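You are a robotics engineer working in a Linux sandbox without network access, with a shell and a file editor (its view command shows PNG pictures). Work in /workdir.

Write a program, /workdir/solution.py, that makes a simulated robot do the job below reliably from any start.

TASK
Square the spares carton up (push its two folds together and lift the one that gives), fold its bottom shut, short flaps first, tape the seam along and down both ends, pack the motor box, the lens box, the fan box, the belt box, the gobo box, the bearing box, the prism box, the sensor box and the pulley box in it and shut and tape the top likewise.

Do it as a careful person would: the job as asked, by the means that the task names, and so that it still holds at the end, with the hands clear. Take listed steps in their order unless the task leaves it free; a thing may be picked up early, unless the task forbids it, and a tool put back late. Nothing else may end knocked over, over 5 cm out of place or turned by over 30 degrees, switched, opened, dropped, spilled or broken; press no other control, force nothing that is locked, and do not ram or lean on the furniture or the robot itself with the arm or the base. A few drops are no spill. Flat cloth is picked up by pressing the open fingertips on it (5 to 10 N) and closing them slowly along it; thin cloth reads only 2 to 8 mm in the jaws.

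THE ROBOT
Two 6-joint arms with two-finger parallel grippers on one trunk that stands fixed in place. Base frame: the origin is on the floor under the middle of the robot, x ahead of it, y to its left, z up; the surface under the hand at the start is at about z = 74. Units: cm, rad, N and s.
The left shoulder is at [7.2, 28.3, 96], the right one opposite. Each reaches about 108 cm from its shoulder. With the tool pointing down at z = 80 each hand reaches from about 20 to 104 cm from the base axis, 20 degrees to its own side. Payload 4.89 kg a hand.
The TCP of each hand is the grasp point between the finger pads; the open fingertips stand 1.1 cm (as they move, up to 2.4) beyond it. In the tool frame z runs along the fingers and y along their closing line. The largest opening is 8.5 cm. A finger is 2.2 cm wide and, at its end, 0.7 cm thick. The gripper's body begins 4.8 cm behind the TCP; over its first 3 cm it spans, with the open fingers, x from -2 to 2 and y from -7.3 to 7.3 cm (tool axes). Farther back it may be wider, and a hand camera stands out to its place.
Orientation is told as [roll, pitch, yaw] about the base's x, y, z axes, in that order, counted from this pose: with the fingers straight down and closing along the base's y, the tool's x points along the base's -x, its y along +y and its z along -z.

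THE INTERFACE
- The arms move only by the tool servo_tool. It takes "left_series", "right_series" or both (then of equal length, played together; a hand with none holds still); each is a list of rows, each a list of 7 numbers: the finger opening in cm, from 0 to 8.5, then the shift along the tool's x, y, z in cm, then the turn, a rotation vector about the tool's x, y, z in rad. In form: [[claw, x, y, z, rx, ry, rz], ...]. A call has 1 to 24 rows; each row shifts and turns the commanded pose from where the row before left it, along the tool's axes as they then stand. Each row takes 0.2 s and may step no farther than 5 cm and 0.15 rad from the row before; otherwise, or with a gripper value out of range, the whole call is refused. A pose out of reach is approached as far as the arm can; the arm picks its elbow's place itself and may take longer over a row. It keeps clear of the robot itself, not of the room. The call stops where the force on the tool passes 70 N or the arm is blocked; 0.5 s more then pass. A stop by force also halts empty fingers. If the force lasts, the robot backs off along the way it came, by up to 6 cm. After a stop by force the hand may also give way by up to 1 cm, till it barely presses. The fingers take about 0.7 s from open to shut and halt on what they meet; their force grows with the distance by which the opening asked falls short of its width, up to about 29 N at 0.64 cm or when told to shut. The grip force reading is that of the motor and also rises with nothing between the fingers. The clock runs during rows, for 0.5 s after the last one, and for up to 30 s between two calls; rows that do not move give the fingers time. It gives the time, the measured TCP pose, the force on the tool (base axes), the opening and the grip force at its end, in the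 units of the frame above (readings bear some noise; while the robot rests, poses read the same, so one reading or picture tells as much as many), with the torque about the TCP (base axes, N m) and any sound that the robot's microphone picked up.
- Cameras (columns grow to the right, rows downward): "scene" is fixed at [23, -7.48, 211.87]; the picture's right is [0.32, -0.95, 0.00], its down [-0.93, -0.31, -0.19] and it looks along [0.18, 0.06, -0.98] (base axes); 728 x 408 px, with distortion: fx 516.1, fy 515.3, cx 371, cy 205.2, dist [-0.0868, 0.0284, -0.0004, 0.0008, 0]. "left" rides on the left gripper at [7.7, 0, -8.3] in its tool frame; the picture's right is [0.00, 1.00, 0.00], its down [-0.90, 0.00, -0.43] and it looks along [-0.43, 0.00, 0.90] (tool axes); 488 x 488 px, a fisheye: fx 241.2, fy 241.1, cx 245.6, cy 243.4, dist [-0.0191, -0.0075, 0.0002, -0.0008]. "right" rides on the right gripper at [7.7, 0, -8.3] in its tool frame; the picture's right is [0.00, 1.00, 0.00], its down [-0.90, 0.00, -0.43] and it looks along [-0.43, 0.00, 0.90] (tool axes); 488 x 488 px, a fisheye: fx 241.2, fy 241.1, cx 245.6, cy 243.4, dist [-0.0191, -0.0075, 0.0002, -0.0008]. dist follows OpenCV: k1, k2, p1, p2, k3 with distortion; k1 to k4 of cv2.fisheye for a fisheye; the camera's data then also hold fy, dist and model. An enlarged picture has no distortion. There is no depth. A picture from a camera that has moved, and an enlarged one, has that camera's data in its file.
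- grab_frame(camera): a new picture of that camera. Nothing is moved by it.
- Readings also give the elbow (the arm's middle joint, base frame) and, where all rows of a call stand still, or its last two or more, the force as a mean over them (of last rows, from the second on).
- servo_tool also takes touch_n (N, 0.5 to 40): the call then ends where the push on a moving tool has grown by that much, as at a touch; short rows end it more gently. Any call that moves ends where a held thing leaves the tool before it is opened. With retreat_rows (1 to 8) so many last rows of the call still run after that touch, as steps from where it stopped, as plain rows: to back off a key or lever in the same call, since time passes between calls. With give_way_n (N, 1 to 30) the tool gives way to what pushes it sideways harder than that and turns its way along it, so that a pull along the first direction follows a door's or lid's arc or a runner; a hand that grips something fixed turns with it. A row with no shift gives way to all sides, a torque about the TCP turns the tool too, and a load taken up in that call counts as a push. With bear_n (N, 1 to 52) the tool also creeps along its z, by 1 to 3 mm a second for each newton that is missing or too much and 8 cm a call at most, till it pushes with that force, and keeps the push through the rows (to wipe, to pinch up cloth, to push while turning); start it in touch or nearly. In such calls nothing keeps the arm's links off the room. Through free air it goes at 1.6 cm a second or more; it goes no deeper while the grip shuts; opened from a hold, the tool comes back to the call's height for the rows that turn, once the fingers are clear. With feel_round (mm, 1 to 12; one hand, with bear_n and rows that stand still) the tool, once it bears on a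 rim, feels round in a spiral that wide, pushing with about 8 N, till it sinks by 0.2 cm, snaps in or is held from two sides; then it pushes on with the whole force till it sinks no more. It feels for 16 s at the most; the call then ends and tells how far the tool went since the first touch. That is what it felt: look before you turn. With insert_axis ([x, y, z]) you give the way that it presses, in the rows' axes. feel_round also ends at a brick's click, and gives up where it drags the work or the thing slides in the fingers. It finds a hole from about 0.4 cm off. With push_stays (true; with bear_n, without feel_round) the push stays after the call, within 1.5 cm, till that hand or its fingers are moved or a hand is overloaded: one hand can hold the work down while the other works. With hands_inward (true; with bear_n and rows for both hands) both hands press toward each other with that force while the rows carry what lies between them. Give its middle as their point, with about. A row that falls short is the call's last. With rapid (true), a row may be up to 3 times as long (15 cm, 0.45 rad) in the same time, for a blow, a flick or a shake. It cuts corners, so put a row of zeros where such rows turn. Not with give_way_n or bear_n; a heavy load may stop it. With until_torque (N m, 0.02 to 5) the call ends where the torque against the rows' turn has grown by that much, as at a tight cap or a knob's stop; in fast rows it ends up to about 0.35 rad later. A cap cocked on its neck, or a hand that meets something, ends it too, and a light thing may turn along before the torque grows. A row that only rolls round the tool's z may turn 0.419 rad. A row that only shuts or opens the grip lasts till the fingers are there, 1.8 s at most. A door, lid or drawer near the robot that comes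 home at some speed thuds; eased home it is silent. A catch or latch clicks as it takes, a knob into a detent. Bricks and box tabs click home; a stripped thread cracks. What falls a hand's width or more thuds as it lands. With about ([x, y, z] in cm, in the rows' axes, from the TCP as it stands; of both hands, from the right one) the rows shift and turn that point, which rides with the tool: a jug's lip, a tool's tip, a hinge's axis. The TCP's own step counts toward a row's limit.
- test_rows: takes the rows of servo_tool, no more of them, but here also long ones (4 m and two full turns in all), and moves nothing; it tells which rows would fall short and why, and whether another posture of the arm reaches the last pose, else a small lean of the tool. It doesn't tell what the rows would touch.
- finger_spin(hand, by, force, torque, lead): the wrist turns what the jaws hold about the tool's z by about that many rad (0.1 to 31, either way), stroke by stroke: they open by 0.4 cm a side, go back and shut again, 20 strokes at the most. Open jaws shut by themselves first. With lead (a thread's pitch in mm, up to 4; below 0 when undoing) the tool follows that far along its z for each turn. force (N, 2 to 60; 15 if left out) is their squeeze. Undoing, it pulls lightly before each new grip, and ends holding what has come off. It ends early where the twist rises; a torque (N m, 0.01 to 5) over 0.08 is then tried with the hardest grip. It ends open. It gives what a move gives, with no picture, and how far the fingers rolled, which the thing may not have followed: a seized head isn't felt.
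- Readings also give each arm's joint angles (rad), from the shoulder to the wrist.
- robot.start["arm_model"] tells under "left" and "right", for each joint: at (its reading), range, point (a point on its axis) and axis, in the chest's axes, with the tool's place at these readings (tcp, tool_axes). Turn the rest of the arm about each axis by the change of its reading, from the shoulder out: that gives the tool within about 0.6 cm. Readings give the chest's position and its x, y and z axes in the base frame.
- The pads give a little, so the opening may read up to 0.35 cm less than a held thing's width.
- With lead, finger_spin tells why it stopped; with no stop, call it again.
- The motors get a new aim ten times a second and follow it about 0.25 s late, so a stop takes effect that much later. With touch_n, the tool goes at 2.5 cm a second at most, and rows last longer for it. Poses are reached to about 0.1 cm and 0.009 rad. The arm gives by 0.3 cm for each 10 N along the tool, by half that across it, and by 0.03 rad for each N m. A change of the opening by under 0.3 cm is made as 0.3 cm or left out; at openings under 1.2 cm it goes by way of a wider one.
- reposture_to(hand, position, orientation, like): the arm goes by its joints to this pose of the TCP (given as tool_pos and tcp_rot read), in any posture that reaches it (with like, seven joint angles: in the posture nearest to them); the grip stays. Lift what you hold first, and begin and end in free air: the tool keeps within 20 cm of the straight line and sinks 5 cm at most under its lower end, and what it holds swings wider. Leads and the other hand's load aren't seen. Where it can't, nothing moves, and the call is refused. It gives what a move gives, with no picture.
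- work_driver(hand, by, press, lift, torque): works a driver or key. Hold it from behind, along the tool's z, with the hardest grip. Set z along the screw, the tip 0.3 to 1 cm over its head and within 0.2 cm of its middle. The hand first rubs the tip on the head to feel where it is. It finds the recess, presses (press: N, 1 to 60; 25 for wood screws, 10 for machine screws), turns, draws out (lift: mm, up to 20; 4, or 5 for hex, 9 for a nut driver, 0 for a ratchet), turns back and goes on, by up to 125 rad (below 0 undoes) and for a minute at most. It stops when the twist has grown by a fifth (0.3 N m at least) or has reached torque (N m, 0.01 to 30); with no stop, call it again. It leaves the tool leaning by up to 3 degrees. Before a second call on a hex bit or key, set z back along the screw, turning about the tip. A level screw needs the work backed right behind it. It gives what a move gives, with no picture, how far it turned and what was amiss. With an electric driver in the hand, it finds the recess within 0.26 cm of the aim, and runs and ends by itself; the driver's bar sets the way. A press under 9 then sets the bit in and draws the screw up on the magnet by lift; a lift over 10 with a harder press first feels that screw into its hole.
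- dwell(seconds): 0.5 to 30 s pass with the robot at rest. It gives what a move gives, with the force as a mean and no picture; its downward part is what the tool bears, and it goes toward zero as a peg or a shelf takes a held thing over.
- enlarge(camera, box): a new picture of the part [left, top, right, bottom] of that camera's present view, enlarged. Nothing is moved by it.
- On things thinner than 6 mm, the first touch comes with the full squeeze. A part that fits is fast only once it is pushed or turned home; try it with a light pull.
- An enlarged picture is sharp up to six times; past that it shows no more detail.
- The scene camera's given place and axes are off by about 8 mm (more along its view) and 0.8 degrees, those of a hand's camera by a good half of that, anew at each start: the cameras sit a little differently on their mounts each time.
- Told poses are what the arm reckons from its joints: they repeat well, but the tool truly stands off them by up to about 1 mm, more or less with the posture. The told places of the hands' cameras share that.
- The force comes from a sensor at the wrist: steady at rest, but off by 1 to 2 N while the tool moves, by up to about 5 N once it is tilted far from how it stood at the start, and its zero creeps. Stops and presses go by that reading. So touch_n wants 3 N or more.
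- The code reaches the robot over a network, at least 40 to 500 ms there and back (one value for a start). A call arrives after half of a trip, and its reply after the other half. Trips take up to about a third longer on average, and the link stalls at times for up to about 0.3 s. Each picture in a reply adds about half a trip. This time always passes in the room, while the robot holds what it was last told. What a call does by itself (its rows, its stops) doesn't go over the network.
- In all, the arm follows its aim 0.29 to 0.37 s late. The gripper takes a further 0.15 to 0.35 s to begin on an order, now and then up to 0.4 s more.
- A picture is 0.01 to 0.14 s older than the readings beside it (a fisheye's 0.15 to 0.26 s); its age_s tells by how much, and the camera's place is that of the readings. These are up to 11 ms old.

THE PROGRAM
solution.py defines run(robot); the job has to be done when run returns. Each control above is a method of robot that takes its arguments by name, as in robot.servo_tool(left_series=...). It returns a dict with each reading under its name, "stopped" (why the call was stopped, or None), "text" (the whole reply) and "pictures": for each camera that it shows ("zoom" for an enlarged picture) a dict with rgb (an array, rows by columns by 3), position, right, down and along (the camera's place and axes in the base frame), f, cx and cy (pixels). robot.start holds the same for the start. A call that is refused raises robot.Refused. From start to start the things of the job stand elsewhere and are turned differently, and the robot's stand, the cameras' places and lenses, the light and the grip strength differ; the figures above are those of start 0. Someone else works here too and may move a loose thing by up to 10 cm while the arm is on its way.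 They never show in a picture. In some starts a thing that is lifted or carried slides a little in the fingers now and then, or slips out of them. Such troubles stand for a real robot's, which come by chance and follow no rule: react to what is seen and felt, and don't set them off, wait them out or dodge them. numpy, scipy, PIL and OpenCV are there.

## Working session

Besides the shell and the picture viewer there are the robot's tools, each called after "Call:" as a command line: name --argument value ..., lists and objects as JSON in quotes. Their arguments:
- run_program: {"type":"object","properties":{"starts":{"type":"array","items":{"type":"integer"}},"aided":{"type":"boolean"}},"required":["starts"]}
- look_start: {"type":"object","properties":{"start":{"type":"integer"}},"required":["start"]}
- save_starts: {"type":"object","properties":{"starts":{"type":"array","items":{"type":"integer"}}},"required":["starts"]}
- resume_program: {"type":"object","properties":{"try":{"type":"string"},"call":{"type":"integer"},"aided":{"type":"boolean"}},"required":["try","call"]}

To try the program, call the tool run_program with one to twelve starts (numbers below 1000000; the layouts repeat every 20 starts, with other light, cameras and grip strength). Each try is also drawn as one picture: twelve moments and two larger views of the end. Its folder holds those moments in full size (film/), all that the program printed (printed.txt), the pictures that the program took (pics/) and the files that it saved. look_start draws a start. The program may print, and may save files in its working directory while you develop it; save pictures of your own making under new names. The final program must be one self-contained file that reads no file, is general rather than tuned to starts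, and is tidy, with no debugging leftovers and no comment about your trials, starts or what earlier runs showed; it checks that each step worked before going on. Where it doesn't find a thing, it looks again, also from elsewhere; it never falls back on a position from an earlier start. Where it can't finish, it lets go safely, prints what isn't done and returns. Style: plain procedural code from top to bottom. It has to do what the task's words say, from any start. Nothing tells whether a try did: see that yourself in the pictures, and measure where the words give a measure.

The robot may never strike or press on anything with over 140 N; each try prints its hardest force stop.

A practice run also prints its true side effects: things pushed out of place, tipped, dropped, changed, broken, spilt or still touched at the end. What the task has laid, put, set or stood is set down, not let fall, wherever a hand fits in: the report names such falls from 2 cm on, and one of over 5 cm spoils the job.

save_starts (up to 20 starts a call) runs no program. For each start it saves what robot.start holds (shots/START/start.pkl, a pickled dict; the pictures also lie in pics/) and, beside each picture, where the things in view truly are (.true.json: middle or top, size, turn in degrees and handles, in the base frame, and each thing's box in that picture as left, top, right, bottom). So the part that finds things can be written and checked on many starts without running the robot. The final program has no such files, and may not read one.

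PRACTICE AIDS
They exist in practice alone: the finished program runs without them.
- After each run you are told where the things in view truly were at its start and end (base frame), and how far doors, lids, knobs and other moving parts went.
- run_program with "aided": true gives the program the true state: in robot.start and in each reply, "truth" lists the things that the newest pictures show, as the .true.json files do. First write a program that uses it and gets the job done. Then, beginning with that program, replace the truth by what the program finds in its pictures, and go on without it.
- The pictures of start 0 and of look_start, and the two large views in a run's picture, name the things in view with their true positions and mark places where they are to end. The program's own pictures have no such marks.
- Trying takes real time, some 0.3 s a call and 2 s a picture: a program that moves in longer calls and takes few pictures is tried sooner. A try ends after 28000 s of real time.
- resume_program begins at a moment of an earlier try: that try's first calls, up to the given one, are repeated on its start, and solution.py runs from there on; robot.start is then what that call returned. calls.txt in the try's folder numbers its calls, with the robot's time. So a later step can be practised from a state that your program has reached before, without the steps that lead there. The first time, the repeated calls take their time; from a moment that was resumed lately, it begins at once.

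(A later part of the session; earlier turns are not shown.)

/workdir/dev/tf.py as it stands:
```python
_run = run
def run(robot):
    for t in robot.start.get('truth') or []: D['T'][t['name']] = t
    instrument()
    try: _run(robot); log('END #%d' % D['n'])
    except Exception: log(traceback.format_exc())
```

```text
truly, at the start (base frame, cm): spares carton middle [44.1, -15.8, 74.2], turned -55.0 degrees; motor box middle [40.7, 6.5, 75.8], turned 74.0 degrees; spares carton inside top [40.7, -18.2, 81.8], turned -55.0 degrees; lens box middle [58.5, 21.3, 75.6], turned 140.0 degrees; fan box middle [48.7, 21.8, 75.2], turned -78.0 degrees; belt box middle [63.7, -5.7, 75.1], turned 15.0 degrees; gobo box middle [64.1, 29.8, 75.0], turned -129.0 degrees; bearing box middle [60.1, 8.9, 75.4], turned -85.0 degrees; prism box middle [57.9, 2.3, 75.5], turned 119.0 degrees; sensor box middle [73.6, 3.0, 75.0], turned -89.0 degrees; pulley box middle [35.1, 13.7, 75.3], turned -33.0 degrees; carton leaflet middle [86.0, -25.9, 87.3], turned -102.0 degrees; spares carton back top flap middle [59.8, -23.1, 75.1], turned to 0.0 degrees (shut 90.0, open 0.0); spares carton back wall middle [52.8, -28.1, 75.1], turned to 178.0 degrees (shut 90.0, open 0.0); spares carton back bottom flap middle [45.7, -33.0, 75.1], turned to 0.0 degrees (shut 90.0, open 0.0); red tape gun middle [50.9, -55.6, 76.9], turned 13.0 degrees
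truly, at the end (base frame, cm): spares carton middle [43.0, -15.2, 86.4], turned -84.0 degrees; motor box middle [43.1, 14.6, 75.8], turned 34.0 degrees; spares carton inside top [50.6, -14.4, 90.6], turned -84.0 degrees; lens box middle [58.5, 21.3, 75.6], turned 140.0 degrees; fan box middle [48.7, 21.8, 75.2], turned -78.0 degrees; belt box middle [53.8, 14.7, 75.1], turned 35.0 degrees; gobo box middle [64.1, 29.8, 75.0], turned -129.0 degrees; bearing box middle [63.6, 14.8, 75.4], turned -55.0 degrees; prism box middle [54.4, 28.7, 75.5], turned 125.0 degrees; sensor box middle [68.6, 21.2, 75.0], turned -55.0 degrees; pulley box middle [35.1, 13.7, 75.3], turned -33.0 degrees; spares carton left bottom flap middle [49.8, -7.3, 90.8], turned to 89.7 degrees (shut 90.0, open 0.0); spares carton right bottom flap middle [51.5, -21.9, 90.8], turned to 89.7 degrees (shut 90.0, open 0.0); spares carton front bottom flap middle [46.8, -14.8, 91.2], turned to 89.8 degrees (shut 90.0, open 0.0); spares carton back bottom flap middle [54.5, -14.4, 91.2], turned to 89.5 degrees (shut 90.0, open 0.0); spares carton left wall middle [49.5, -3.5, 86.4], turned to 88.2 degrees (shut 90.0, open 0.0)
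truly, parts that move: spares carton back top flap turns from 90 (shut) to 0 (open) degrees: 0 at the start, 0 to 1.2 on the way, 1.2 at the end; spares carton back wall turns from 90 (shut) to 0 (open) degrees: 178 at the start, 70.6 to 178 on the way, 91.9 at the end; spares carton back bottom flap turns from 90 (shut) to 0 (open) degrees: 0 at the start, 0 to 90.3 on the way, 89.5 at the end; spares carton left top flap turns from 90 (shut) to 0 (open) degrees: 0 at the start, 0 to 32.3 on the way, 14.5 at the end; spares carton front top flap turns from 90 (shut) to 0 (open) degrees: 0 at the start, 0 to 2.6 on the way, 1.3 at the end; spares carton left wall turns from 90 (shut) to 0 (open) degrees: 2 at the start, 2 to 109.4 on the way, 88.2 at the end; spares carton right top flap turns from 90 (shut) to 0 (open) degrees: -0 at the start, -0 to 25.3 on the way, 11.2 at the end; spares carton right bottom flap turns from 90 (shut) to 0 (open) degrees: -0 at the start, -0 to 92.7 on the way, 89.7 at the end
Stopped because the carton could not be turned. Not done: turning the carton upright, packing the boxes, shutting and taping the top.

start 114: the program ran to its end; ended at 1136 s after 616 calls; force stops 0; side effects: sp gun is still touched; picture: runs/064_start114/film.png
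truly, at the start (base frame, cm): spares carton middle [34.2, -1.6, 74.2], turned -97.0 degrees; motor box middle [63.8, 4.6, 75.8], turned -98.0 degrees; spares carton inside top [30.0, -1.1, 81.8], turned -97.0 degrees; lens box middle [56.7, 13.3, 75.6], turned -47.0 degrees; fan box middle [39.8, 28.6, 75.2], turned 118.0 degrees; belt box middle [66.0, 22.9, 75.1], turned 58.0 degrees; gobo box middle [68.3, 11.5, 75.0], turned -175.0 degrees; bearing box middle [42.5, 17.2, 75.4], turned -32.0 degrees; prism box middle [39.8, 36.8, 75.5], turned 65.0 degrees; sensor box middle [30.1, 18.5, 75.0], turned -79.0 degrees; pulley box middle [57.4, 2.9, 75.3], turned 17.0 degrees; spares carton back top flap middle [41.1, -17.5, 75.1], turned to 0.0 degrees (shut 90.0, open 0.0); carton leaflet middle [78.5, -21.6, 87.3], turned -93.0 degrees; spares carton front top flap middle [42.8, -2.6, 74.2], turned to 0.0 degrees (shut 90.0, open 0.0); spares carton left top flap middle [42.8, 0.9, 74.8], turned to 0.0 degrees (shut 90.0, open 0.0); spares carton right top flap middle [40.3, -20.9, 74.4], turned to -0.0 degrees (shut 90.0, open 0.0)
truly, at the end (base frame, cm): spares carton middle [56.4, -8.9, 79.0], turned -56.0 degrees; motor box middle [47.4, -9.3, 76.5], turned -56.0 degrees; spares carton inside top [50.0, -13.2, 74.8], turned -56.0 degrees; lens box middle [50.6, -13.8, 75.9], turned -55.0 degrees; fan box middle [53.6, -18.3, 75.9], turned 125.0 degrees; belt box middle [53.7, -18.3, 78.2], turned 35.0 degrees; gobo box middle [47.4, -9.1, 79.3], turned -145.0 degrees; bearing box middle [50.6, -13.9, 78.9], turned -55.0 degrees; prism box middle [53.6, -18.4, 80.8], turned 35.0 degrees; sensor box middle [47.4, -9.3, 81.3], turned -55.0 degrees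; pulley box middle [50.6, -13.8, 81.6], turned 35.0 degrees; red tape gun middle [63.3, -32.8, 100.9], turned 115.0 degrees; spares carton right top flap middle [54.2, -19.7, 83.4], turned to 89.8 degrees (shut 90.0, open 0.0); spares carton front top flap middle [53.2, -11.1, 83.8], turned to 89.9 degrees (shut 90.0, open 0.0); spares carton right wall middle [56.5, -22.8, 79.0], turned to 87.5 degrees (shut 90.0, open 0.0); carton leaflet middle [78.5, -21.6, 87.3], turned -93.0 degrees
truly, parts that move: spares carton back top flap turns from 90 (shut) to 0 (open) degrees: 0 at the start, 0 to 90.4 on the way, 90.1 at the end; spares carton front top flap turns from 90 (shut) to 0 (open) degrees: 0 at the start, -0.8 to 89.9 on the way, 89.9 at the end; spares carton left top flap turns from 90 (shut) to 0 (open) degrees: 0 at the start, 0 to 90.9 on the way, 89.8 at the end; spares carton right top flap turns from 90 (shut) to 0 (open) degrees: -0 at the start, -0 to 90.6 on the way, 89.8 at the end; spares carton left wall turns from 90 (shut) to 0 (open) degrees: 2 at the start, 2 to 109.8 on the way, 87.5 at the end; spares carton left bottom flap turns from 90 (shut) to 0 (open) degrees: 0 at the start, 0 to 92 on the way, 89.7 at the end; spares carton back wall turns from 90 (shut) to 0 (open) degrees: 178 at the start, 70.2 to 178 on the way, 92.4 at the end; spares carton front bottom flap turns from 90 (shut) to 0 (open) degrees: 0 at the start, 0 to 90.4 on the way, 90 at the end
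Stopped because a move was stopped: the right hand fell short. Not done: shutting and taping the top.
```

```bash
cd /workdir/dev; python3 lg.py 064 230
```

```text
##### 064_start100 END #653
    pick:14 slide_flat:1 push_folds:1 turn_carton:6 look_at_carton:12 look_at_gun:2 fold_long_flaps:2 tape_seam:2 put_in:9
    rips [4, 1, 7, 1, 0, 3, 0, 3, 2, 7, 1, 0, 3, 0] snaps 2 tape [0.5, 0.65]
##### 064_start102 END #684
     search_boxes() #47 -> {'motor': (array([69.75,  3.17,  0.79]), (4.6, 4.6, 3.6)), 'lens': (array([78.63,  9.71,  2.61]), (4.2, 4.2, 3.2)), 'fan': (array([46.08, 18.08, 18.69]), (4.5, 4.5, 2.4)), 'belt': (array([55.67, 12.46, 48.5
   #102 SHORT t187 L [81.9 -5.4 94.5] [-0.7 -0.9 -0.4] 4.48 R [ 48.  -53.8 104. ] [-0.3  0.  -0.2] 8.53   the left hand fell short {'left': array([84.2, -7.1, 94.5])} [0.408, 1.267, 0.0, 0.047, 1.312, 1.573, -0.55]
   #381 SHORT t711 L [73.5 24.1 95.3] [-0.1 -0.1  0.2] 5.96 R [ 45.1 -42.1 121.4] [-2.3  0.3  1.1] 5.92   the left hand fell short {'left': array([73.1, 24.7, 95.3])} [0.065, 0.532, 0.0, 1.379, 1.913, 1.567, -0.909]
    pick:15 slide_flat:1 push_folds:1 turn_carton:6 look_at_carton:12 look_at_gun:2 fold_long_flaps:2 tape_seam:2 put_in:9
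    rips [4, 1, 7, 1, 0, 3, 0, 4, 1, 7, 1, 0, 3, 0] snaps 2 tape [0.28, 0.63]
##### 064_start104 END #772
   #31 servo t58 L [43.  32.  76.4] [-2.  -0.5  2.9] 0.0 R [ 55.4 -22.1  95.7] [-1.  -0.6  0.2] 8.53 stopped in row 18 (left hand): the force on the tool passed its limit at 70 N (the readings are from after the stop); the commanded 
     pick('prism', 0) #45 -> None
     search_boxes() #64 -> {'motor': (array([ 64.71,   5.54, -12.72]), (4.6, 4.6, 3.6)), 'lens': (array([ 59.88,  19.62, -33.95]), (4.2, 4.2, 3.2)), 'fan': (array([ 78.79,  19.87, -56.06]), (4.5, 4.5, 2.4)), 'belt': (array([ 69.54,  
        -> False [ 0.    0.    0.    0.01  0.01  0.02  0.43  0.81  0.83  0.82  0.82 -0.   -0.   -0.    0.    0.77  0.75  0.74  0.16]
   #579 servo t1222 L [54.4 35.9 93.2] [-0.2 -0.7 -1.3] 0.0 R [ 45.2 -41.7 121.4] [ 1.   0.1 -1. ] 6.05 stopped in row 4 (left hand): the held thing left the tool;  
        -> False 
   #771 SHORT t1609 L [64.1  3.8 96.7] [ 0.8 -0.5 -0.4] 6.95 R [ 63.  -33.3 104.3] [-0.2  0.  -6.1] 2.21   the right hand fell short {} [-0.499, 0.091, 0.0, 2.14, 0.661, -0.475, 0.232]
   TROUBLE #771 a move was stopped: the right hand fell short go:173 < tape_seam:1163 < seal:1191 < shut_top:1305 < run:1323 < run:1424
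    pick:15 slide_flat:1 push_folds:1 turn_carton:6 look_at_carton:13 look_at_gun:3 fold_long_flaps:3 tape_seam:2 put_in:10
    rips [2, 1, 3, 0, 0, 0, 0, 4, 1, 7, 1, 0, 3, 0, 4, 1, 7, 1, 0, 3, 0] snaps 4 tape [0.0, 0.49]
##### 064_start106 END #663
    pick:17 slide_flat:1 push_folds:1 turn_carton:6 look_at_carton:12 look_at_gun:2 fold_long_flaps:2 tape_seam:2 put_in:9
    rips [3, 2, 8, 0, 0, 3, 0, 1, 1, 1, 1, 0, 1, 1] snaps 3 tape [0.48, 0.61]
##### 064_start107 
   #76 SHORT t148 L [ 55.6 -32.2  95.6] [-1.  -0.2 -0.2] 5.29 R [ 48.  -53.9 103.9] [0.3 0.5 0. ] 8.53   the left hand fell short {'left': array([ 51.5, -53.1,  94.5])} [0.829, 1.253, 0.0, 0.047, 1.306, 1.567, -0.129]
   #79 SHORT t152 L [ 54.9 -33.   95.2] [-1.2  0.1 -0.6] 6.01 R [ 48.  -53.9 103.9] [0.2 0.1 0. ] 8.53   the left hand fell short {'left': array([ 46.4, -47.1,  81.2])} [0.841, 1.272, 0.0, 0.019, 1.3, 1.567, -0.115]
   #80 SHORT t153 L [ 54.8 -32.9  96.1] [-0.7  0.1 -0.6] 6.01 R [ 48.  -53.9 103.9] [0.  0.1 0.2] 8.53   the left hand fell short {} [0.843, 1.257, 0.0, 0.03, 1.3, 1.569, -0.115]
   TROUBLE #80 a move was stopped: the left hand fell short go:173 < raise_hands:537 < pick:721 < clear_space:751 < make_room:825
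   #81 SHORT t154 L [ 54.8 -32.8  97.2] [-0.7 -0.5 -0.6] 6.01 R [ 48.  -54.  104.6] [ 0.1  0.2 -0.1] 8.53   the left hand fell short {} [0.84, 1.248, 0.0, 0.019, 1.288, 1.562, -0.117]
   TROUBLE #81 a move was stopped: the left hand fell short go:173 < raise_hands:537 < let_go_safely:1315 < run:1326 < run:1424 < <module>:74 < _run_code:88
   Traceback (most recent call last):
   Traceback (most recent call last):
##### 064_start108 END #769
   #43 servo t66 L [72.8 11.3 81. ] [-0.2  0.2 -0.6] 3.99 R [ 47.9 -54.  103.9] [ 0.  -0.2 -0.1] 8.53 stopped in row 4 (left hand): the held thing left the tool;  
     pick('belt', 0) #57 -> None
     search_boxes() #76 -> {'motor': (array([53.58,  5.37, 22.25]), (4.6, 4.6, 3.6)), 'lens': (array([57.54, 33.25, 26.11]), (4.2, 4.2, 3.2)), 'fan': (array([ 54.88,  18.33, -30.06]), (4.5, 4.5, 2.4)), 'belt': (array([ 66.29,  15.33,
     press('left', 26) #245 -> -2.2700994153167144
   #464 servo t797 L [62.   4.1 96.5] [ 0.5  0.1 -0.6] 0.0 R [ 45.2 -42.2 121.4] [-0.6 -0.5 -0.4] 6.01 stopped in row 4 (left hand): the held thing left the tool;  thud
        -> False 
     pick('belt', 30) #477 -> None
     tip_flat('belt',) #477 -> None
        -> False 
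   #524 servo t902 L [ 50.  -14.3  96.7] [ 0.  -0.5 -0.3] 0.0 R [ 45.2 -42.2 121.4] [-1.  -0.9 -0.6] 6.01 stopped in row 8 (left hand): the held thing left the tool;  thud
        -> False 
     search_boxes() #574 -> {'bearing': (array([ 46.75, -39.5 ,  33.33]), (3.4, 3.4, 2.8)), 'prism': (array([62.67, 22.54, 33.82]), (4.0, 4.0, 3.0)), 'sensor': (array([ 73.13,  24.42, -26.07]), (3.2, 5.0, 2.0)), 'pulley': (array([47.
   #575 SHORT t971 L [ 52.4 -33.3  98.3] [ 0.   0.1 -0.3] 0.0 R [ 45.2 -42.2 121.4] [-1.2 -0.4 -0.8] 6.01   the left hand fell short {'left': array([ 51.2, -45.8,  94.4])} [0.902, 1.22, 0.0, 0.054, 1.295, 1.702, 0.602]
   #578 SHORT t973 L [ 51.1 -36.3  97.2] [ 0.2  0.2 -0.9] 0.0 R [ 45.2 -42.2 121.4] [-1.2 -0.4 -1. ] 6.01   the left hand fell short {'left': array([ 49.6, -39.5,  95.8])} [0.944, 1.21, 0.0, 0.127, 1.421, 1.738, 0.782]
    pick:18 slide_flat:1 push_folds:1 turn_carton:6 look_at_carton:12 look_at_gun:2 fold_long_flaps:2 tape_seam:2 put_in:12
    rips [4, 1, 7, 1, 0, 3, 0, 4, 1, 8, 0, 0, 3, 0] snaps 2 tape [0.56, 0.63]
##### 064_start109 END #690
    pick:16 slide_flat:1 push_folds:1 turn_carton:6 look_at_carton:12 look_at_gun:2 fold_long_flaps:2 tape_seam:2 put_in:9
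    rips [4, 1, 7, 2, 0, 3, 0, 4, 1, 7, 2, 0, 3, 0] snaps 2 tape [0.55, 0.63]
##### 064_start110 
   #102 SHORT t189 L [ 48.7 -36.4  95.7] [1.4 0.  0.8] 5.81 R [ 48.  -54.  103.9] [ 0.3 -0.3 -0.5] 8.53   the left hand fell short {'left': array([ 44.7, -68.3,  94.5])} [0.922, 1.264, 0.0, 0.021, 1.29, 1.573, -0.037]
   #105 SHORT t192 L [ 48.7 -36.7  95.8] [0.8 0.5 0.7] 5.81 R [ 48.  -54.  103.9] [-0.1 -0.5 -0.5] 8.53   the left hand fell short {'left': array([ 43.1, -62. ,  95.9])} [0.925, 1.258, 0.0, 0.035, 1.309, 1.574, -0.016]
   #108 SHORT t194 L [ 48.6 -36.5  96.9] [-0.1  0.1  0.7] 5.81 R [ 48.  -54.  103.9] [-0.2 -0.5 -0.3] 8.53   the left hand fell short {} [0.923, 1.251, 0.0, 0.021, 1.29, 1.573, -0.017]
   TROUBLE #108 a move was stopped: the left hand fell short go:173 < raise_hands:537 < tour:548 < search_boxes:599 < locate:707 < clear_space:751
   #109 SHORT t195 L [ 48.5 -36.3  97.8] [0.9 0.6 0.2] 5.81 R [ 48.  -54.  104.6] [ 0.   0.7 -0.2] 8.53   the left hand fell short {} [0.923, 1.239, 0.0, 0.023, 1.286, 1.573, -0.017]
   TROUBLE #109 a move was stopped: the left hand fell short go:173 < raise_hands:537 < let_go_safely:1315 < run:1326 < run:1424 < <module>:74 < _run_code:88
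   Traceback (most recent call last):
     File "solution.py", line 599, in search_boxes
   Traceback (most recent call last):
##### 064_start111 END #787
     press('left', 26) #227 -> -0.7853727029486415
        -> False [ 0.01  0.02  0.   -0.    0.02  0.02  0.01  0.21  0.91  0.91  0.88 -0.    0.01  0.    0.17  0.77  0.74  0.74  0.71]
    pick:16 slide_flat:1 push_folds:1 turn_carton:6 look_at_carton:14 look_at_gun:3 fold_long_flaps:3 tape_seam:3 put_in:9
    rips [4, 1, 2, 0, 0, 0, 1, 4, 1, 7, 1, 0, 3, 0, 4, 1, 7, 1, 0, 3, 0] snaps 4 tape [0.0, 0.51, 0.71]
##### 064_start112 END #695
     search_boxes() #47 -> {'motor': (array([73.  ,  5.58, 38.94]), (4.6, 4.6, 3.6)), 'lens': (array([52.88, -1.5 , 10.45]), (4.2, 4.2, 3.2)), 'fan': (array([47.42,  9.96, 32.5 ]), (4.5, 4.5, 2.4)), 'belt': (array([ 65.63,   8.58, -1
    pick:16 slide_flat:1 push_folds:1 turn_carton:6 look_at_carton:12 look_at_gun:2 fold_long_flaps:2 tape_seam:2 put_in:9
    rips [4, 1, 7, 1, 0, 3, 0, 4, 1, 7, 1, 0, 3, 0] snaps 2 tape [0.5, 0.62]
##### 064_start113 END #449
     press('left', 26) #204 -> -1.580470602328164
     close_in(10.9, 14) #376 -> None
     close_in(10.9, 14) #392 -> None
     close_in(10.9, 14) #408 -> None
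     close_in(10.9, 14) #424 -> None
     close_in(10.9, 14) #440 -> None
   TROUBLE #448 the carton could not be turned stand_carton:950 < turn_upright:1299 < run:1323 < run:1424 < <module>:74 < _run_code:88
    pick:5 slide_flat:1 push_folds:1 turn_carton:12 look_at_carton:15 look_at_gun:1 fold_long_flaps:1 tape_seam:1 put_in:0
    rips [3, 2, 7, 1, 0, 3, 0] snaps 1 tape [0.58]
##### 064_start114 END #616
   #615 SHORT t1135 L [64.2  4.6 96.7] [ 0.4 -0.2 -0.1] 6.95 R [ 63.1 -32.5 104.2] [ 1.9  3.2 -0.6] 2.21   the right hand fell short {} [-0.478, 0.091, 0.0, 2.142, 0.651, -0.499, 0.225]
   TROUBLE #615 a move was stopped: the right hand fell short go:173 < tape_seam:1163 < seal:1191 < shut_top:1305 < run:1323 < run:1424
    pick:13 slide_flat:1 push_folds:1 turn_carton:6 look_at_carton:11 look_at_gun:2 fold_long_flaps:2 tape_seam:1 put_in:9
    rips [4, 1, 8, 2, 0, 3, 0, 3, 2, 7, 2, 0, 2, 0] snaps 3 tape [0.49]
```

```bash
cd /workdir/dev; ls; wc -l p*.py dbg.py tf.py; cat p1.py
```

```text
cam.py
d1.py
d2.py
d3.py
d4.py
d5.py
dbg.py
dry.py
e1.py
e10.py
e11.py
e12.py
e13.py
e2.py
e3.py
e4.py
e5.py
e6.py
e7.py
e8.py
e9.py
fl0.py
gun0.py
kin.py
lay.py
lg.py
lib0.py
mk.sh
model0.py
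mont.py
o1.py
o2.py
o3.py
o4.py
o5.py
off.py
ofl.py
ov.py
p1.py
p2.py
p3.py
p3_old.py
p4.py
p4_old.py
p5.py
qv.py
rs.py
sq0.py
st.py
t1.py
t2.py
t3.py
tf.py
tp0.py
  182 p1.py
  343 p2.py
  425 p3.py
  401 p3_old.py
  246 p4.py
  226 p4_old.py
  132 p5.py
   91 dbg.py
    6 tf.py
 2052 total
"""Squares up, tapes, packs and seals the spares carton with two arms."""
import re

import cv2
import numpy as np
from scipy.optimize import least_squares, linear_sum_assignment
from scipy.spatial.transform import Rotation

HANDS = ('left', 'right')
UP = np.array([0.0, 0.0, 1.0])
DOWN = np.diag([-1.0, 1.0, -1.0])        # tool axes with the fingers straight down
S = {}                                   # the robot, its last reading and what is known of the scene

# The carton, in cm: inner length and width, the walls' height, the flaps' depth, the card's thickness.
LENGTH, WIDTH, WALL, FLAP, CARD = 22.0, 15.0, 9.6, 7.5, 0.35
FLAT_LENGTH, TUBE = LENGTH + WIDTH, WALL + 2 * FLAP
OUTER = (LENGTH + 2 * CARD, WIDTH + 2 * CARD)
ONE_END_SHUT, BOTH_ENDS_SHUT = 17.45, 10.2

# The boxes in the order of packing: size and colour.
BOXES = {
    'motor': ((4.6, 4.6, 3.6), (70, 70, 72)),
    'lens': ((4.2, 4.2, 3.2), (232, 232, 228)),
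    'fan': ((4.5, 4.5, 2.4), (75, 130, 205)),
    'belt': ((4.0, 5.2, 2.2), (238, 206, 55)),
    'gobo': ((3.8, 3.8, 2.0), (140, 95, 185)),
    'bearing': ((3.4, 3.4, 2.8), (220, 80, 75)),
    'prism': ((4.0, 4.0, 3.0), (85, 162, 100)),
    'sensor': ((3.2, 5.0, 2.0), (240, 148, 52)),
    'pulley': ((3.2, 3.2, 2.6), (172, 174, 178)),
}

# The tape gun's own frame has x toward its nose and y toward its roll.
HUB = np.array([3.6, 0.9, 5.4])


class Trouble(Exception):
    """A step did not work and cannot be repaired."""


# ---------------------------------------------------------------- geometry

def vec(*v):
    return np.array(v, float)


def unit(v):
    return np.asarray(v, float) / np.linalg.norm(v)


def rot(axis, deg):
    return Rotation.from_rotvec(unit(axis) * np.radians(deg)).as_matrix()


def wrap(deg, period=360.0):
    return (deg + period / 2) % period - period / 2


def axes(yaw):
    """The level directions along and across a heading."""
    R = rot(UP, yaw)
    return R[:, 0], R[:, 1]


def down(yaw):
    return rot(UP, yaw) @ DOWN


def leaning(out, deg):
    """Tool axes with the camera side facing `out` and the hand leaning that way."""
    t = np.radians(deg)
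    z = -out * np.sin(t) - UP * np.cos(t)
    x = out * np.cos(t) - UP * np.sin(t)
    return np.column_stack([x, np.cross(z, x), z])


def turn_between(a, b):
    return Rotation.from_matrix(a.T @ b).as_rotvec()


def above(p, height):
    """The point at that height over the table, over p."""
    return vec(p[0], p[1], S['table'] + height)


def tip_reach(gap):
    """How far the fingertips stand beyond the TCP at an opening."""
    return float(np.interp(gap, [0, 2, 4, 6, 8.5], [2.4, 2.35, 2.2, 1.85, 1.1]))


# ---------------------------------------------------------------- moving

def call(name, **args):
    reply = getattr(S['robot'], name)(**args)
    if 'left_tool_pos' in reply:
        S['reading'] = reply
    S['heard'] += str(reply.get('heard') or '')
    S['moved'] = name in ('servo_tool', 'reposture_to')
    return reply


def pose(hand):
    r = S['reading']
    return vec(*r[hand + '_tool_pos']), Rotation.from_euler('xyz', r[hand + '_tcp_rot']).as_matrix() @ DOWN


def force(hand):
    return vec(*S['reading'][hand + '_wrist_force'])


def gap(hand):
    return S['reading'][hand + '_finger_gap']


def rest(seconds=0.5):
    call('dwell', seconds=seconds)


def plan(ways, step, turn):
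    """Each hand's states at short steps through its waypoints, and the waypoint that each step leads to."""
    path = {h: [S['aim'][h] + (S['opening'][h],)] for h in ways}
    leads_to = []
    for i in range(max(map(len, ways.values()))):
        legs = {h: (path[h][-1], w[min(i, len(w) - 1)]) for h, w in ways.items()}
        n = int(np.ceil(max(max(np.linalg.norm(b[0] - a[0]) / step, np.linalg.norm(turn_between(a[1], b[1])) / turn, 1)
                            for a, b in legs.values())))
        leads_to += [i] * n
        for h, (a, b) in legs.items():
            spin = turn_between(a[1], b[1])
            path[h] += [(a[0] + (b[0] - a[0]) * t, a[1] @ Rotation.from_rotvec(spin * t).as_matrix(),
                         b[2] if len(b) > 2 else a[2]) for t in np.arange(1, n + 1) / n]
    return path, leads_to


def arrived(hand):
    (p, R), (aim, aim_axes) = pose(hand), S['aim'][hand]
    slack = 1 + np.linalg.norm(force(hand)) / 15
    return np.linalg.norm(p - aim) < 0.7 * slack and np.linalg.norm(turn_between(R, aim_axes)) < 0.05 * slack


def move(left=None, right=None, step=4.0, turn=0.14, **options):
    """Drives the hands together through waypoints (position, axes[, opening]).

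    Returns why the move ended early, or None. It goes on when something merely leaves the fingers."""
    ways = {h: [w] if isinstance(w, tuple) else w for h, w in zip(HANDS, (left, right)) if w is not None}
    path, leads_to = plan(ways, step, turn)
    for i in range(0, len(leads_to), 24):
        series = {}
        for h in ways:
            part = path[h][i:i + 25]
            series[h + '_series'] = [[float(v) for v in (b[2], *a[1].T @ (b[0] - a[0]), *turn_between(a[1], b[1]))]
                                     for a, b in zip(part, part[1:])]
            S['aim'][h], S['opening'][h] = part[-1][:2], part[-1][2]
        why = call('servo_tool', **series, **options)['stopped']
        if why:
            S['aim'] = {h: pose(h) for h in HANDS}
            if 'held thing' not in why:
                return why
            row = re.search(r'row (\d+)', why)
            reached = leads_to[min(i + int(row[1]) - 1 if row else i, len(leads_to) - 1)]
            return move(**{h: w[min(reached, len(w) - 1):] for h, w in ways.items()}, step=step, turn=turn, **options)
        short = [h for h in ways if not arrived(h)]
        if short:
            S['aim'].update({h: pose(h) for h in short})
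            return 'the %s hand fell short' % short[0]
    return None


def go(left=None, right=None, **options):
    """A move that has to arrive."""
    why = move(left, right, **options)
    if why:
        raise Trouble('a move was stopped: ' + why)


def shifted(hand, by):
    p, R = S['aim'][hand]
    return p + by, R


def grip(hand, opening):
    move(**{hand: S['aim'][hand] + (opening,)})
```

```bash
cd /workdir/dev; cat p2.py
```

```text
# ---------------------------------------------------------------- cameras

LENS = vec(7.7, 0, -8.3)                 # a hand's camera in its tool frame
CLEAR_ROWS = 0.58                        # the share of a hand's picture above its fingers
MAP_MIDDLE, MAP_PER_CM = vec(55, -15), 3
MAP = np.stack(np.meshgrid(np.arange(-40, 40, 1 / MAP_PER_CM), np.arange(-65, 65, 1 / MAP_PER_CM), [0.0],
                           indexing='ij'), -1)[:, :, 0]


def corrected(picture, error):
    """The picture with its camera shifted and turned in the camera's own axes."""
    C = np.column_stack([picture['right'], picture['down'], picture['along']])
    turned = C @ Rotation.from_rotvec(np.radians(error[3:])).as_matrix()
    return dict(picture, position=picture['position'] + C @ error[:3],
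                right=turned[:, 0], down=turned[:, 1], along=turned[:, 2])


def project(picture, points):
    d = np.asarray(points, float) - picture['position']
    x, y, z = d @ picture['right'], d @ picture['down'], d @ picture['along']
    r = np.hypot(x, y) + 1e-9
    t = np.arctan2(r, z)
    s = t * np.polyval([*picture['dist'][::-1], 1], np.minimum(t * t, 1.5)) / r
    return np.stack([picture['cx'] + picture['f'] * x * s, picture['cy'] + picture['fy'] * y * s], -1)


def rays(picture, pixels):
    u, v = (pixels[..., 0] - picture['cx']) / picture['f'], (pixels[..., 1] - picture['cy']) / picture['fy']
    t = r = np.hypot(u, v) + 1e-9
    for _ in range(6):
        t = r / np.polyval([*picture['dist'][::-1], 1], t * t)
    local = np.stack([u / r * np.sin(t), v / r * np.sin(t), np.cos(t)], -1)
    return local @ np.array([picture['right'], picture['down'], picture['along']])


def in_view(picture, pixels):
    rows, cols = picture['rgb'].shape[:2]
    return ((np.hypot(pixels[..., 0] - cols / 2, pixels[..., 1] - rows / 2) < 0.47 * cols)
            & (pixels[..., 1] < CLEAR_ROWS * rows))


def sample(image, pixels):
    """The image's values at any array of pixel positions."""
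    flat = pixels.reshape(-1, 2).astype(np.float32)
    padded = np.resize(flat, (-(-len(flat) // 1000), 1000, 2))
    values = cv2.remap(image, padded, None, cv2.INTER_LINEAR, borderMode=cv2.BORDER_REPLICATE)
    return values.reshape(-1, *image.shape[2:])[:len(flat)].reshape(*pixels.shape[:-1], *image.shape[2:])


def level_grid(centre, half, per_cm):
    """Points of a level square; rows run along x and columns along y."""
    k = np.arange(-half * per_cm, half * per_cm + 1) / per_cm
    return centre + np.stack([*np.meshgrid(k, k, indexing='ij'), np.zeros((len(k), len(k)))], -1)


def mount_error(pictures, centre):
    """The camera's error on its mount, from marks that several views share."""
    grid = level_grid(centre, 32, 8)
    sift = cv2.SIFT_create(nfeatures=1200, contrastThreshold=0.012)
    marks = []
    for p in pictures:
        pixels = project(p, grid)
        grey = cv2.cvtColor(sample(p['rgb'], pixels), cv2.COLOR_RGB2GRAY)
        keys, codes = sift.detectAndCompute(grey, in_view(p, pixels).astype(np.uint8))
        at = sample(grid.astype(np.float32), np.array([k.pt for k in keys]) - 0.25)
        marks.append((at, project(p, at), codes))
    pairs = []
    for i in range(len(pictures)):
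        for j in range(i):
            (a, pa, ca), (b, pb, cb) = marks[i], marks[j]
            near = np.linalg.norm(a[:, None] - b, axis=-1) < 7
            unlike = np.where(near, (ca ** 2).sum(1)[:, None] + (cb ** 2).sum(1) - 2 * ca @ cb.T, 1e6)
            best = unlike.argmin(1)
            two = np.sort(unlike, axis=1)[:, :2]
            sure = (two[:, 0] < np.minimum(0.55 * two[:, 1], 6e4)) & (unlike.argmin(0)[best] == np.arange(len(a)))
            pairs.append((i, j, pa[sure], pb[best[sure]]))

    def misses(error):
        views = [corrected(p, error) for p in pictures]
        out = []
        for i, j, pa, pb in pairs:
            normal = np.cross(rays(views[i], pa), rays(views[j], pb))
            out.append(normal @ (views[i]['position'] - views[j]['position']) / np.linalg.norm(normal, axis=1))
        return np.concatenate(out)

    error = np.zeros(6)
    for scale in (0.5, 0.15, 0.06):
        error = least_squares(lambda e: np.r_[misses(e), np.repeat(0.04 * e, 12)], error, loss='cauchy', f_scale=scale).x
    return error, int((np.abs(misses(error)) < 0.1).sum())


def tones(rgb):
    """Log ratios red/green and blue/green, which shadows hardly change."""
    logs = np.log(np.asarray(rgb, np.float32) + 8)
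    return logs[..., [0, 2]] - logs[..., 1:2]


def ramp(values, zero, one):
    return np.clip((values - zero) / (one - zero), 0, 1).astype(np.float32)


def prepared(picture, hand):
    """The picture with its true pose and with maps of bare table, cardboard and red."""
    smooth = cv2.GaussianBlur(picture['rgb'].astype(np.float32), (0, 0), 0.6)
    red, blue = np.moveaxis(tones(smooth), -1, 0)
    table_red, table_blue = S['tone'][hand]
    blue = blue - table_blue
    return dict(corrected(picture, S['mount'][hand]), smooth=smooth,
                bare=ramp(red / table_red, 0.4, 0.7) * ramp(np.abs(blue), 0.17, 0.09),
                card=ramp(red - blue, 0.6 * table_red + 0.05, 0.3),
                red=ramp(red + blue, 0.15, 0.55))


def photo(hand):
    if S['moved']:
        rest()
    return call('grab_frame', camera=hand)['pictures'][hand]


def view(hand):
    return prepared(photo(hand), hand)


def viewpoint(at, yaw, lean, distance):
    """The hand's pose that has its camera that far from a point and the point clear of the fingers."""
    R = leaning(-axes(yaw)[0], lean)
    return at - R[:, 2] * distance - R @ LENS, R


# ---------------------------------------------------------------- finding things

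def placed(points, poses):
    """Points of a thing's own frame (z over the table) for each of its poses (x, y, yaw)."""
    poses = np.asarray(poses, float)[..., None, :]
    c, s = np.cos(np.radians(poses[..., 2])), np.sin(np.radians(poses[..., 2]))
    x, y, z = np.asarray(points, float).T
    return np.stack([poses[..., 0] + c * x - s * y, poses[..., 1] + s * x + c * y, S['table'] + z + 0 * c], -1)


def own_frame(points, at):
    """The inverse of `placed`, for one pose."""
    return (points - above(at, 0)) @ rot(UP, at[2])


def contrasts(views, layer, outlines, poses, offset):
    """For each pose, the mean step of a map from just inside the outlines to just outside."""
    total, count = 0, 0
    for v, (points, normals) in zip(views, outlines):
        inner, outer = (project(v, placed(points + side * offset * normals, poses)) for side in (-1, 1))
        contrast = sample(v[layer], inner) - sample(v[layer], outer)
        if contrast.ndim == 3:
            contrast = np.tanh(np.linalg.norm(contrast, axis=-1) / 60)
        seen = in_view(v, inner) & in_view(v, outer)
        total, count = total + (contrast * seen).sum(1), count + seen.sum(1)
    return total / np.maximum(count, max(0.6 * count.max(), 1))


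def fit(views, layer, outlines, guess, reach, swing, coarsest=2.0):
    """The pose whose outlines best part a map's inside from its outside, and that contrast.

    Each view has an outline of points and outward normals in the thing's own frame."""
    radius = max(np.linalg.norm(points[:, :2], axis=1).max() for points, _ in outlines)
    step, best = min(coarsest, reach / 3), np.array(guess, float)
    while step > 0.035:
        turn = min(np.degrees(step / radius), swing / 2)
        moves = np.arange(-round(reach / step), round(reach / step) + 1) * step
        turns = np.arange(-round(swing / turn), round(swing / turn) + 1) * turn
        poses = best + np.stack(np.meshgrid(moves, moves, turns), -1).reshape(-1, 3)
        best = poses[contrasts(views, layer, outlines, poses, max(0.75 * step, 0.2)).argmax()]
        reach, swing, step = 1.5 * step, 1.5 * turn, step / 2
    return best, float(contrasts(views, layer, outlines, best[None], np.clip(radius / 20, 0.3, 0.7))[0])


def edge(a, b, normal, count):
    t = np.linspace(0.08, 0.92, count)[:, None]
    return vec(*a) * (1 - t) + vec(*b) * t, np.tile(unit(normal), (count, 1))


def joined(edges):
    return tuple(np.concatenate(part) for part in zip(*edges))


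def rectangle(length, width, z, count=6):
    x, y = length / 2, width / 2
    return joined([edge((s * x, -y, z), (s * x, y, z), (s, 0, 0), count) for s in (-1, 1)]
                  + [edge((-x, s * y, z), (x, s * y, z), (0, s, 0), count) for s in (-1, 1)])


def silhouette(v, at, corners, count=7):
    """The outline of a block's eight corners (indexed [x][y][z]) as a view shows it."""
    eye, middle = own_frame(v['position'], at), corners.mean((0, 1, 2))
    edges = []
    for axis in range(3):
        for a, b in np.moveaxis(corners, axis, 2).reshape(4, 2, 3):
            normal = unit(np.cross(b - a, a - eye))
            normal *= np.sign(normal @ (a - middle))
            if ((corners - a) @ normal).max() < 1e-3:
                edges.append(edge(a, b, normal, count))
    return joined(edges)


def block(length, width, low, high):
    return np.array([[[(x, y, z) for z in (low, high)] for y in (-width / 2, width / 2)]
                     for x in (-length / 2, length / 2)])


def centred(views, corners, at):
    """A cardboard block's pose, corrected so that its outline misses evenly all round."""
    rows = []
    for v in views:
        points, normals = silhouette(v, at, corners, 12)
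        pixels = project(v, placed((points + np.linspace(-1.2, 1.2, 25)[:, None, None] * normals).reshape(-1, 3), at)).reshape(25, -1, 2)
        values = sample(v['card'], pixels)
        sharp = in_view(v, pixels).all(0) & (values[0] > 0.8) & (values[-1] < 0.2)
        rows.append(np.column_stack([normals[:, :2], np.radians(np.cross(points, normals)[:, 2]), np.ones(len(points)),
                                     (values.mean(0) - 0.5) * 2.5])[sharp])
    rows = np.concatenate(rows)
    x, y, turn, _ = least_squares(lambda e: np.r_[rows[:, :4] @ e - rows[:, 4], 0.1 * e], np.zeros(4), loss='soft_l1', f_scale=0.2).x
    return at + rot(UP, at[2]) @ vec(x, y, turn)


def fit_block(views, corners, guess, reach, swing):
    """The pose of a cardboard block of the given corners, and how well it fits."""
    for span, turn in ((reach, swing), (1.2, 4)):
        guess, score = fit(views, 'card', [silhouette(v, guess, corners) for v in views], guess, span, turn)
    return centred(views, corners, centred(views, corners, guess)), score


def find_flat(views, guess, reach, swing):
    """The flat carton's middle, headed toward the end where its long wall lies on top."""
    at, _ = fit(views[:2], 'card', [rectangle(FLAT_LENGTH, TUBE, 0.8)] * 2, guess, reach, swing)
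    corners = block(FLAT_LENGTH, TUBE, 0.0, 1.0)
    at, score = fit(views, 'card', [silhouette(v, at, corners) for v in views], at, 1.2, 4)
    if score < 0.4:
        return None
    darkness = []
    for side in (-1, 1):
        slots = np.array([(side * 3.5 + dx, y, 1.0) for y in (-11, -9, -7, 7, 9, 11) for dx in np.linspace(-1, 1, 17)])
        pixels = [project(v, placed(slots, at)).reshape(6, 17, 2) for v in views]
        lines = np.concatenate([sample(v['smooth'], p)[..., 0][in_view(v, p).all(1)] for v, p in zip(views, pixels)])
        darkness.append(np.mean(1 - lines.min(1) / lines.max(1)))
    return vec(at[0], at[1], wrap(at[2] + 180 * np.argmax(darkness)))


def find_gun(views, guess, reach, swing):
    """The pose of the tape gun as it lies on its side, from its red hub and handle."""
    round_it = np.array([axes(a)[0] for a in range(0, 360, 24)])
    hub = (HUB + 3.7 * round_it, round_it)
    handle = [edge((-15, -1.6 + 1.2 * s, 3.4), (-3, -1.6 + 1.2 * s, 3.4), (0, s, 0), 8) for s in (-1, 1)]
    at, _ = fit(views[:2], 'red', [joined([hub] + handle)] * 2, guess, reach, swing, 1.3)
    corners = block(12.8, 2.1, 1.4, 4.4) + (-8.7, -1.6, 0)
    outlines = []
    for v in views:
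        points, normals = silhouette(v, at, corners, 8)
        outlines.append(joined([hub, (points[points[:, 0] < -3], normals[points[:, 0] < -3])]))
    at, score = fit(views, 'red', outlines, at, 1.2, 6)
    return at if score > 0.35 else None


def table_map(views):
    """For each cell of the map, whether some view shows bare table there, and how many views hold it."""
    cells = above(MAP_MIDDLE, 0.8) + MAP
    bare, seen = np.zeros((2, *MAP.shape[:2]), int)
    for v in views:
        pixels, d = project(v, cells), cells - v['position']
        good = in_view(v, pixels) & (np.hypot(d[..., 0], d[..., 1]) < -1.5 * d[..., 2])
        bare += good & (sample(v['bare'], pixels) > 0.6)
        seen += good
    return bare > 0.2 * seen, seen


def room(mask):
    """The distance in cm from each cell to the edge of a mask."""
    return cv2.distanceTransform(mask.astype(np.uint8), cv2.DIST_L2, 5) / MAP_PER_CM


def under(at, length, width):
    """The map's cells under a rectangle."""
    local = np.abs(own_frame(above(MAP_MIDDLE, 0) + MAP, at))
    return (local[..., 0] < length / 2) & (local[..., 1] < width / 2)


def colour_at(views, points):
    """The mean colour of the points in the views that have the least glare there."""
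    colours = np.array([np.median(sample(v['smooth'], p), axis=0)
                        for v in views for p in [project(v, points)] if in_view(v, p).all()])
    if not len(colours):
        return None
    return colours[np.argsort(colours.min(1))[:(len(colours) + 1) // 2]].mean(0)


def colour_gap(colour, name):
    """How far a colour is from a box's, under some light and glare."""
    light, glare = np.meshgrid(np.geomspace(0.5, 2, 15), np.linspace(0, 0.15, 7))
    tried = 255 * np.minimum(light[..., None] * ((vec(*BOXES[name][1]) / 255) ** 2.2 + glare[..., None]), 1) ** (1 / 2.2)
    return float((np.linalg.norm(tried - colour, axis=-1) + 80 * glare + 12 * np.abs(np.log(light))).min())


def is_box(views, name, at, size, base=0.0):
    """Whether the colour of the face there is like the named box's."""
    colour = colour_at(views, level_grid(above(at, base + size[2]), 1.2, 2.5).reshape(-1, 3))
    return colour is not None and colour_gap(colour, name) < min(colour_gap(colour, n) for n in BOXES) + 30


def find_boxes(views, names, hidden):
    """Where the named boxes stand on the table, outside the hidden cells: name -> (pose, size)."""
    bare, seen = table_map(views)
    taken = ~bare & ~hidden
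    depth = room(taken)
    wide = room(depth < 4.2) < 5.5
    depth[wide | (seen < 1)] = 0
    spots = []
    while depth.max() > 1.1 and len(spots) < 20:
        cell = np.unravel_index(depth.argmax(), depth.shape)
        centre, radius = above(MAP_MIDDLE, 2.4) + MAP[cell], depth[cell]
        depth[np.linalg.norm(MAP - MAP[cell], axis=-1) < radius + 1.4] = 0
        colour = colour_at(views, level_grid(centre, 1.2, 2.5).reshape(-1, 3))
        if colour is not None:
            spots.append((centre, radius, colour))
    if not spots:
        return {}
    cost = np.array([[colour_gap(colour, n) + 25 * abs(radius - 0.15 - min(BOXES[n][0][:2]) / 2)
                      for _, radius, colour in spots] for n in names])
    found = {}
    for i, j in zip(*linear_sum_assignment(np.minimum(cost, 110))):
        steepest = sorted(views, key=lambda v: unit(spots[j][0] - v['position'])[2])
        close = [v for v in steepest if in_view(v, project(v, spots[j][0]))][:3]
        box = fit_box(close, names[i], spots[j][0], 1.0)
        if cost[i, j] < 110 and box:
            found[names[i]] = box
    return found


def fit_box(views, name, near, reach, base=0.0):
    """A box's pose and its size as it stands, from the edges of its upper face."""
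    w, d, h = BOXES[name][0]
    fits = [(*fit(views, 'smooth', [rectangle(size[0], size[1], base + size[2])] * len(views),
                  vec(near[0], near[1], 0), reach, 45 if size[0] == size[1] else 90, 0.4), size)
            for size in sorted({(w, d, h), (w, h, d), (d, h, w)})]
    at, score, size = max(fits, key=lambda f: f[1] + 0.08 * (f[2] == (w, d, h)))
    return (at, size) if score > 0.5 else None
```

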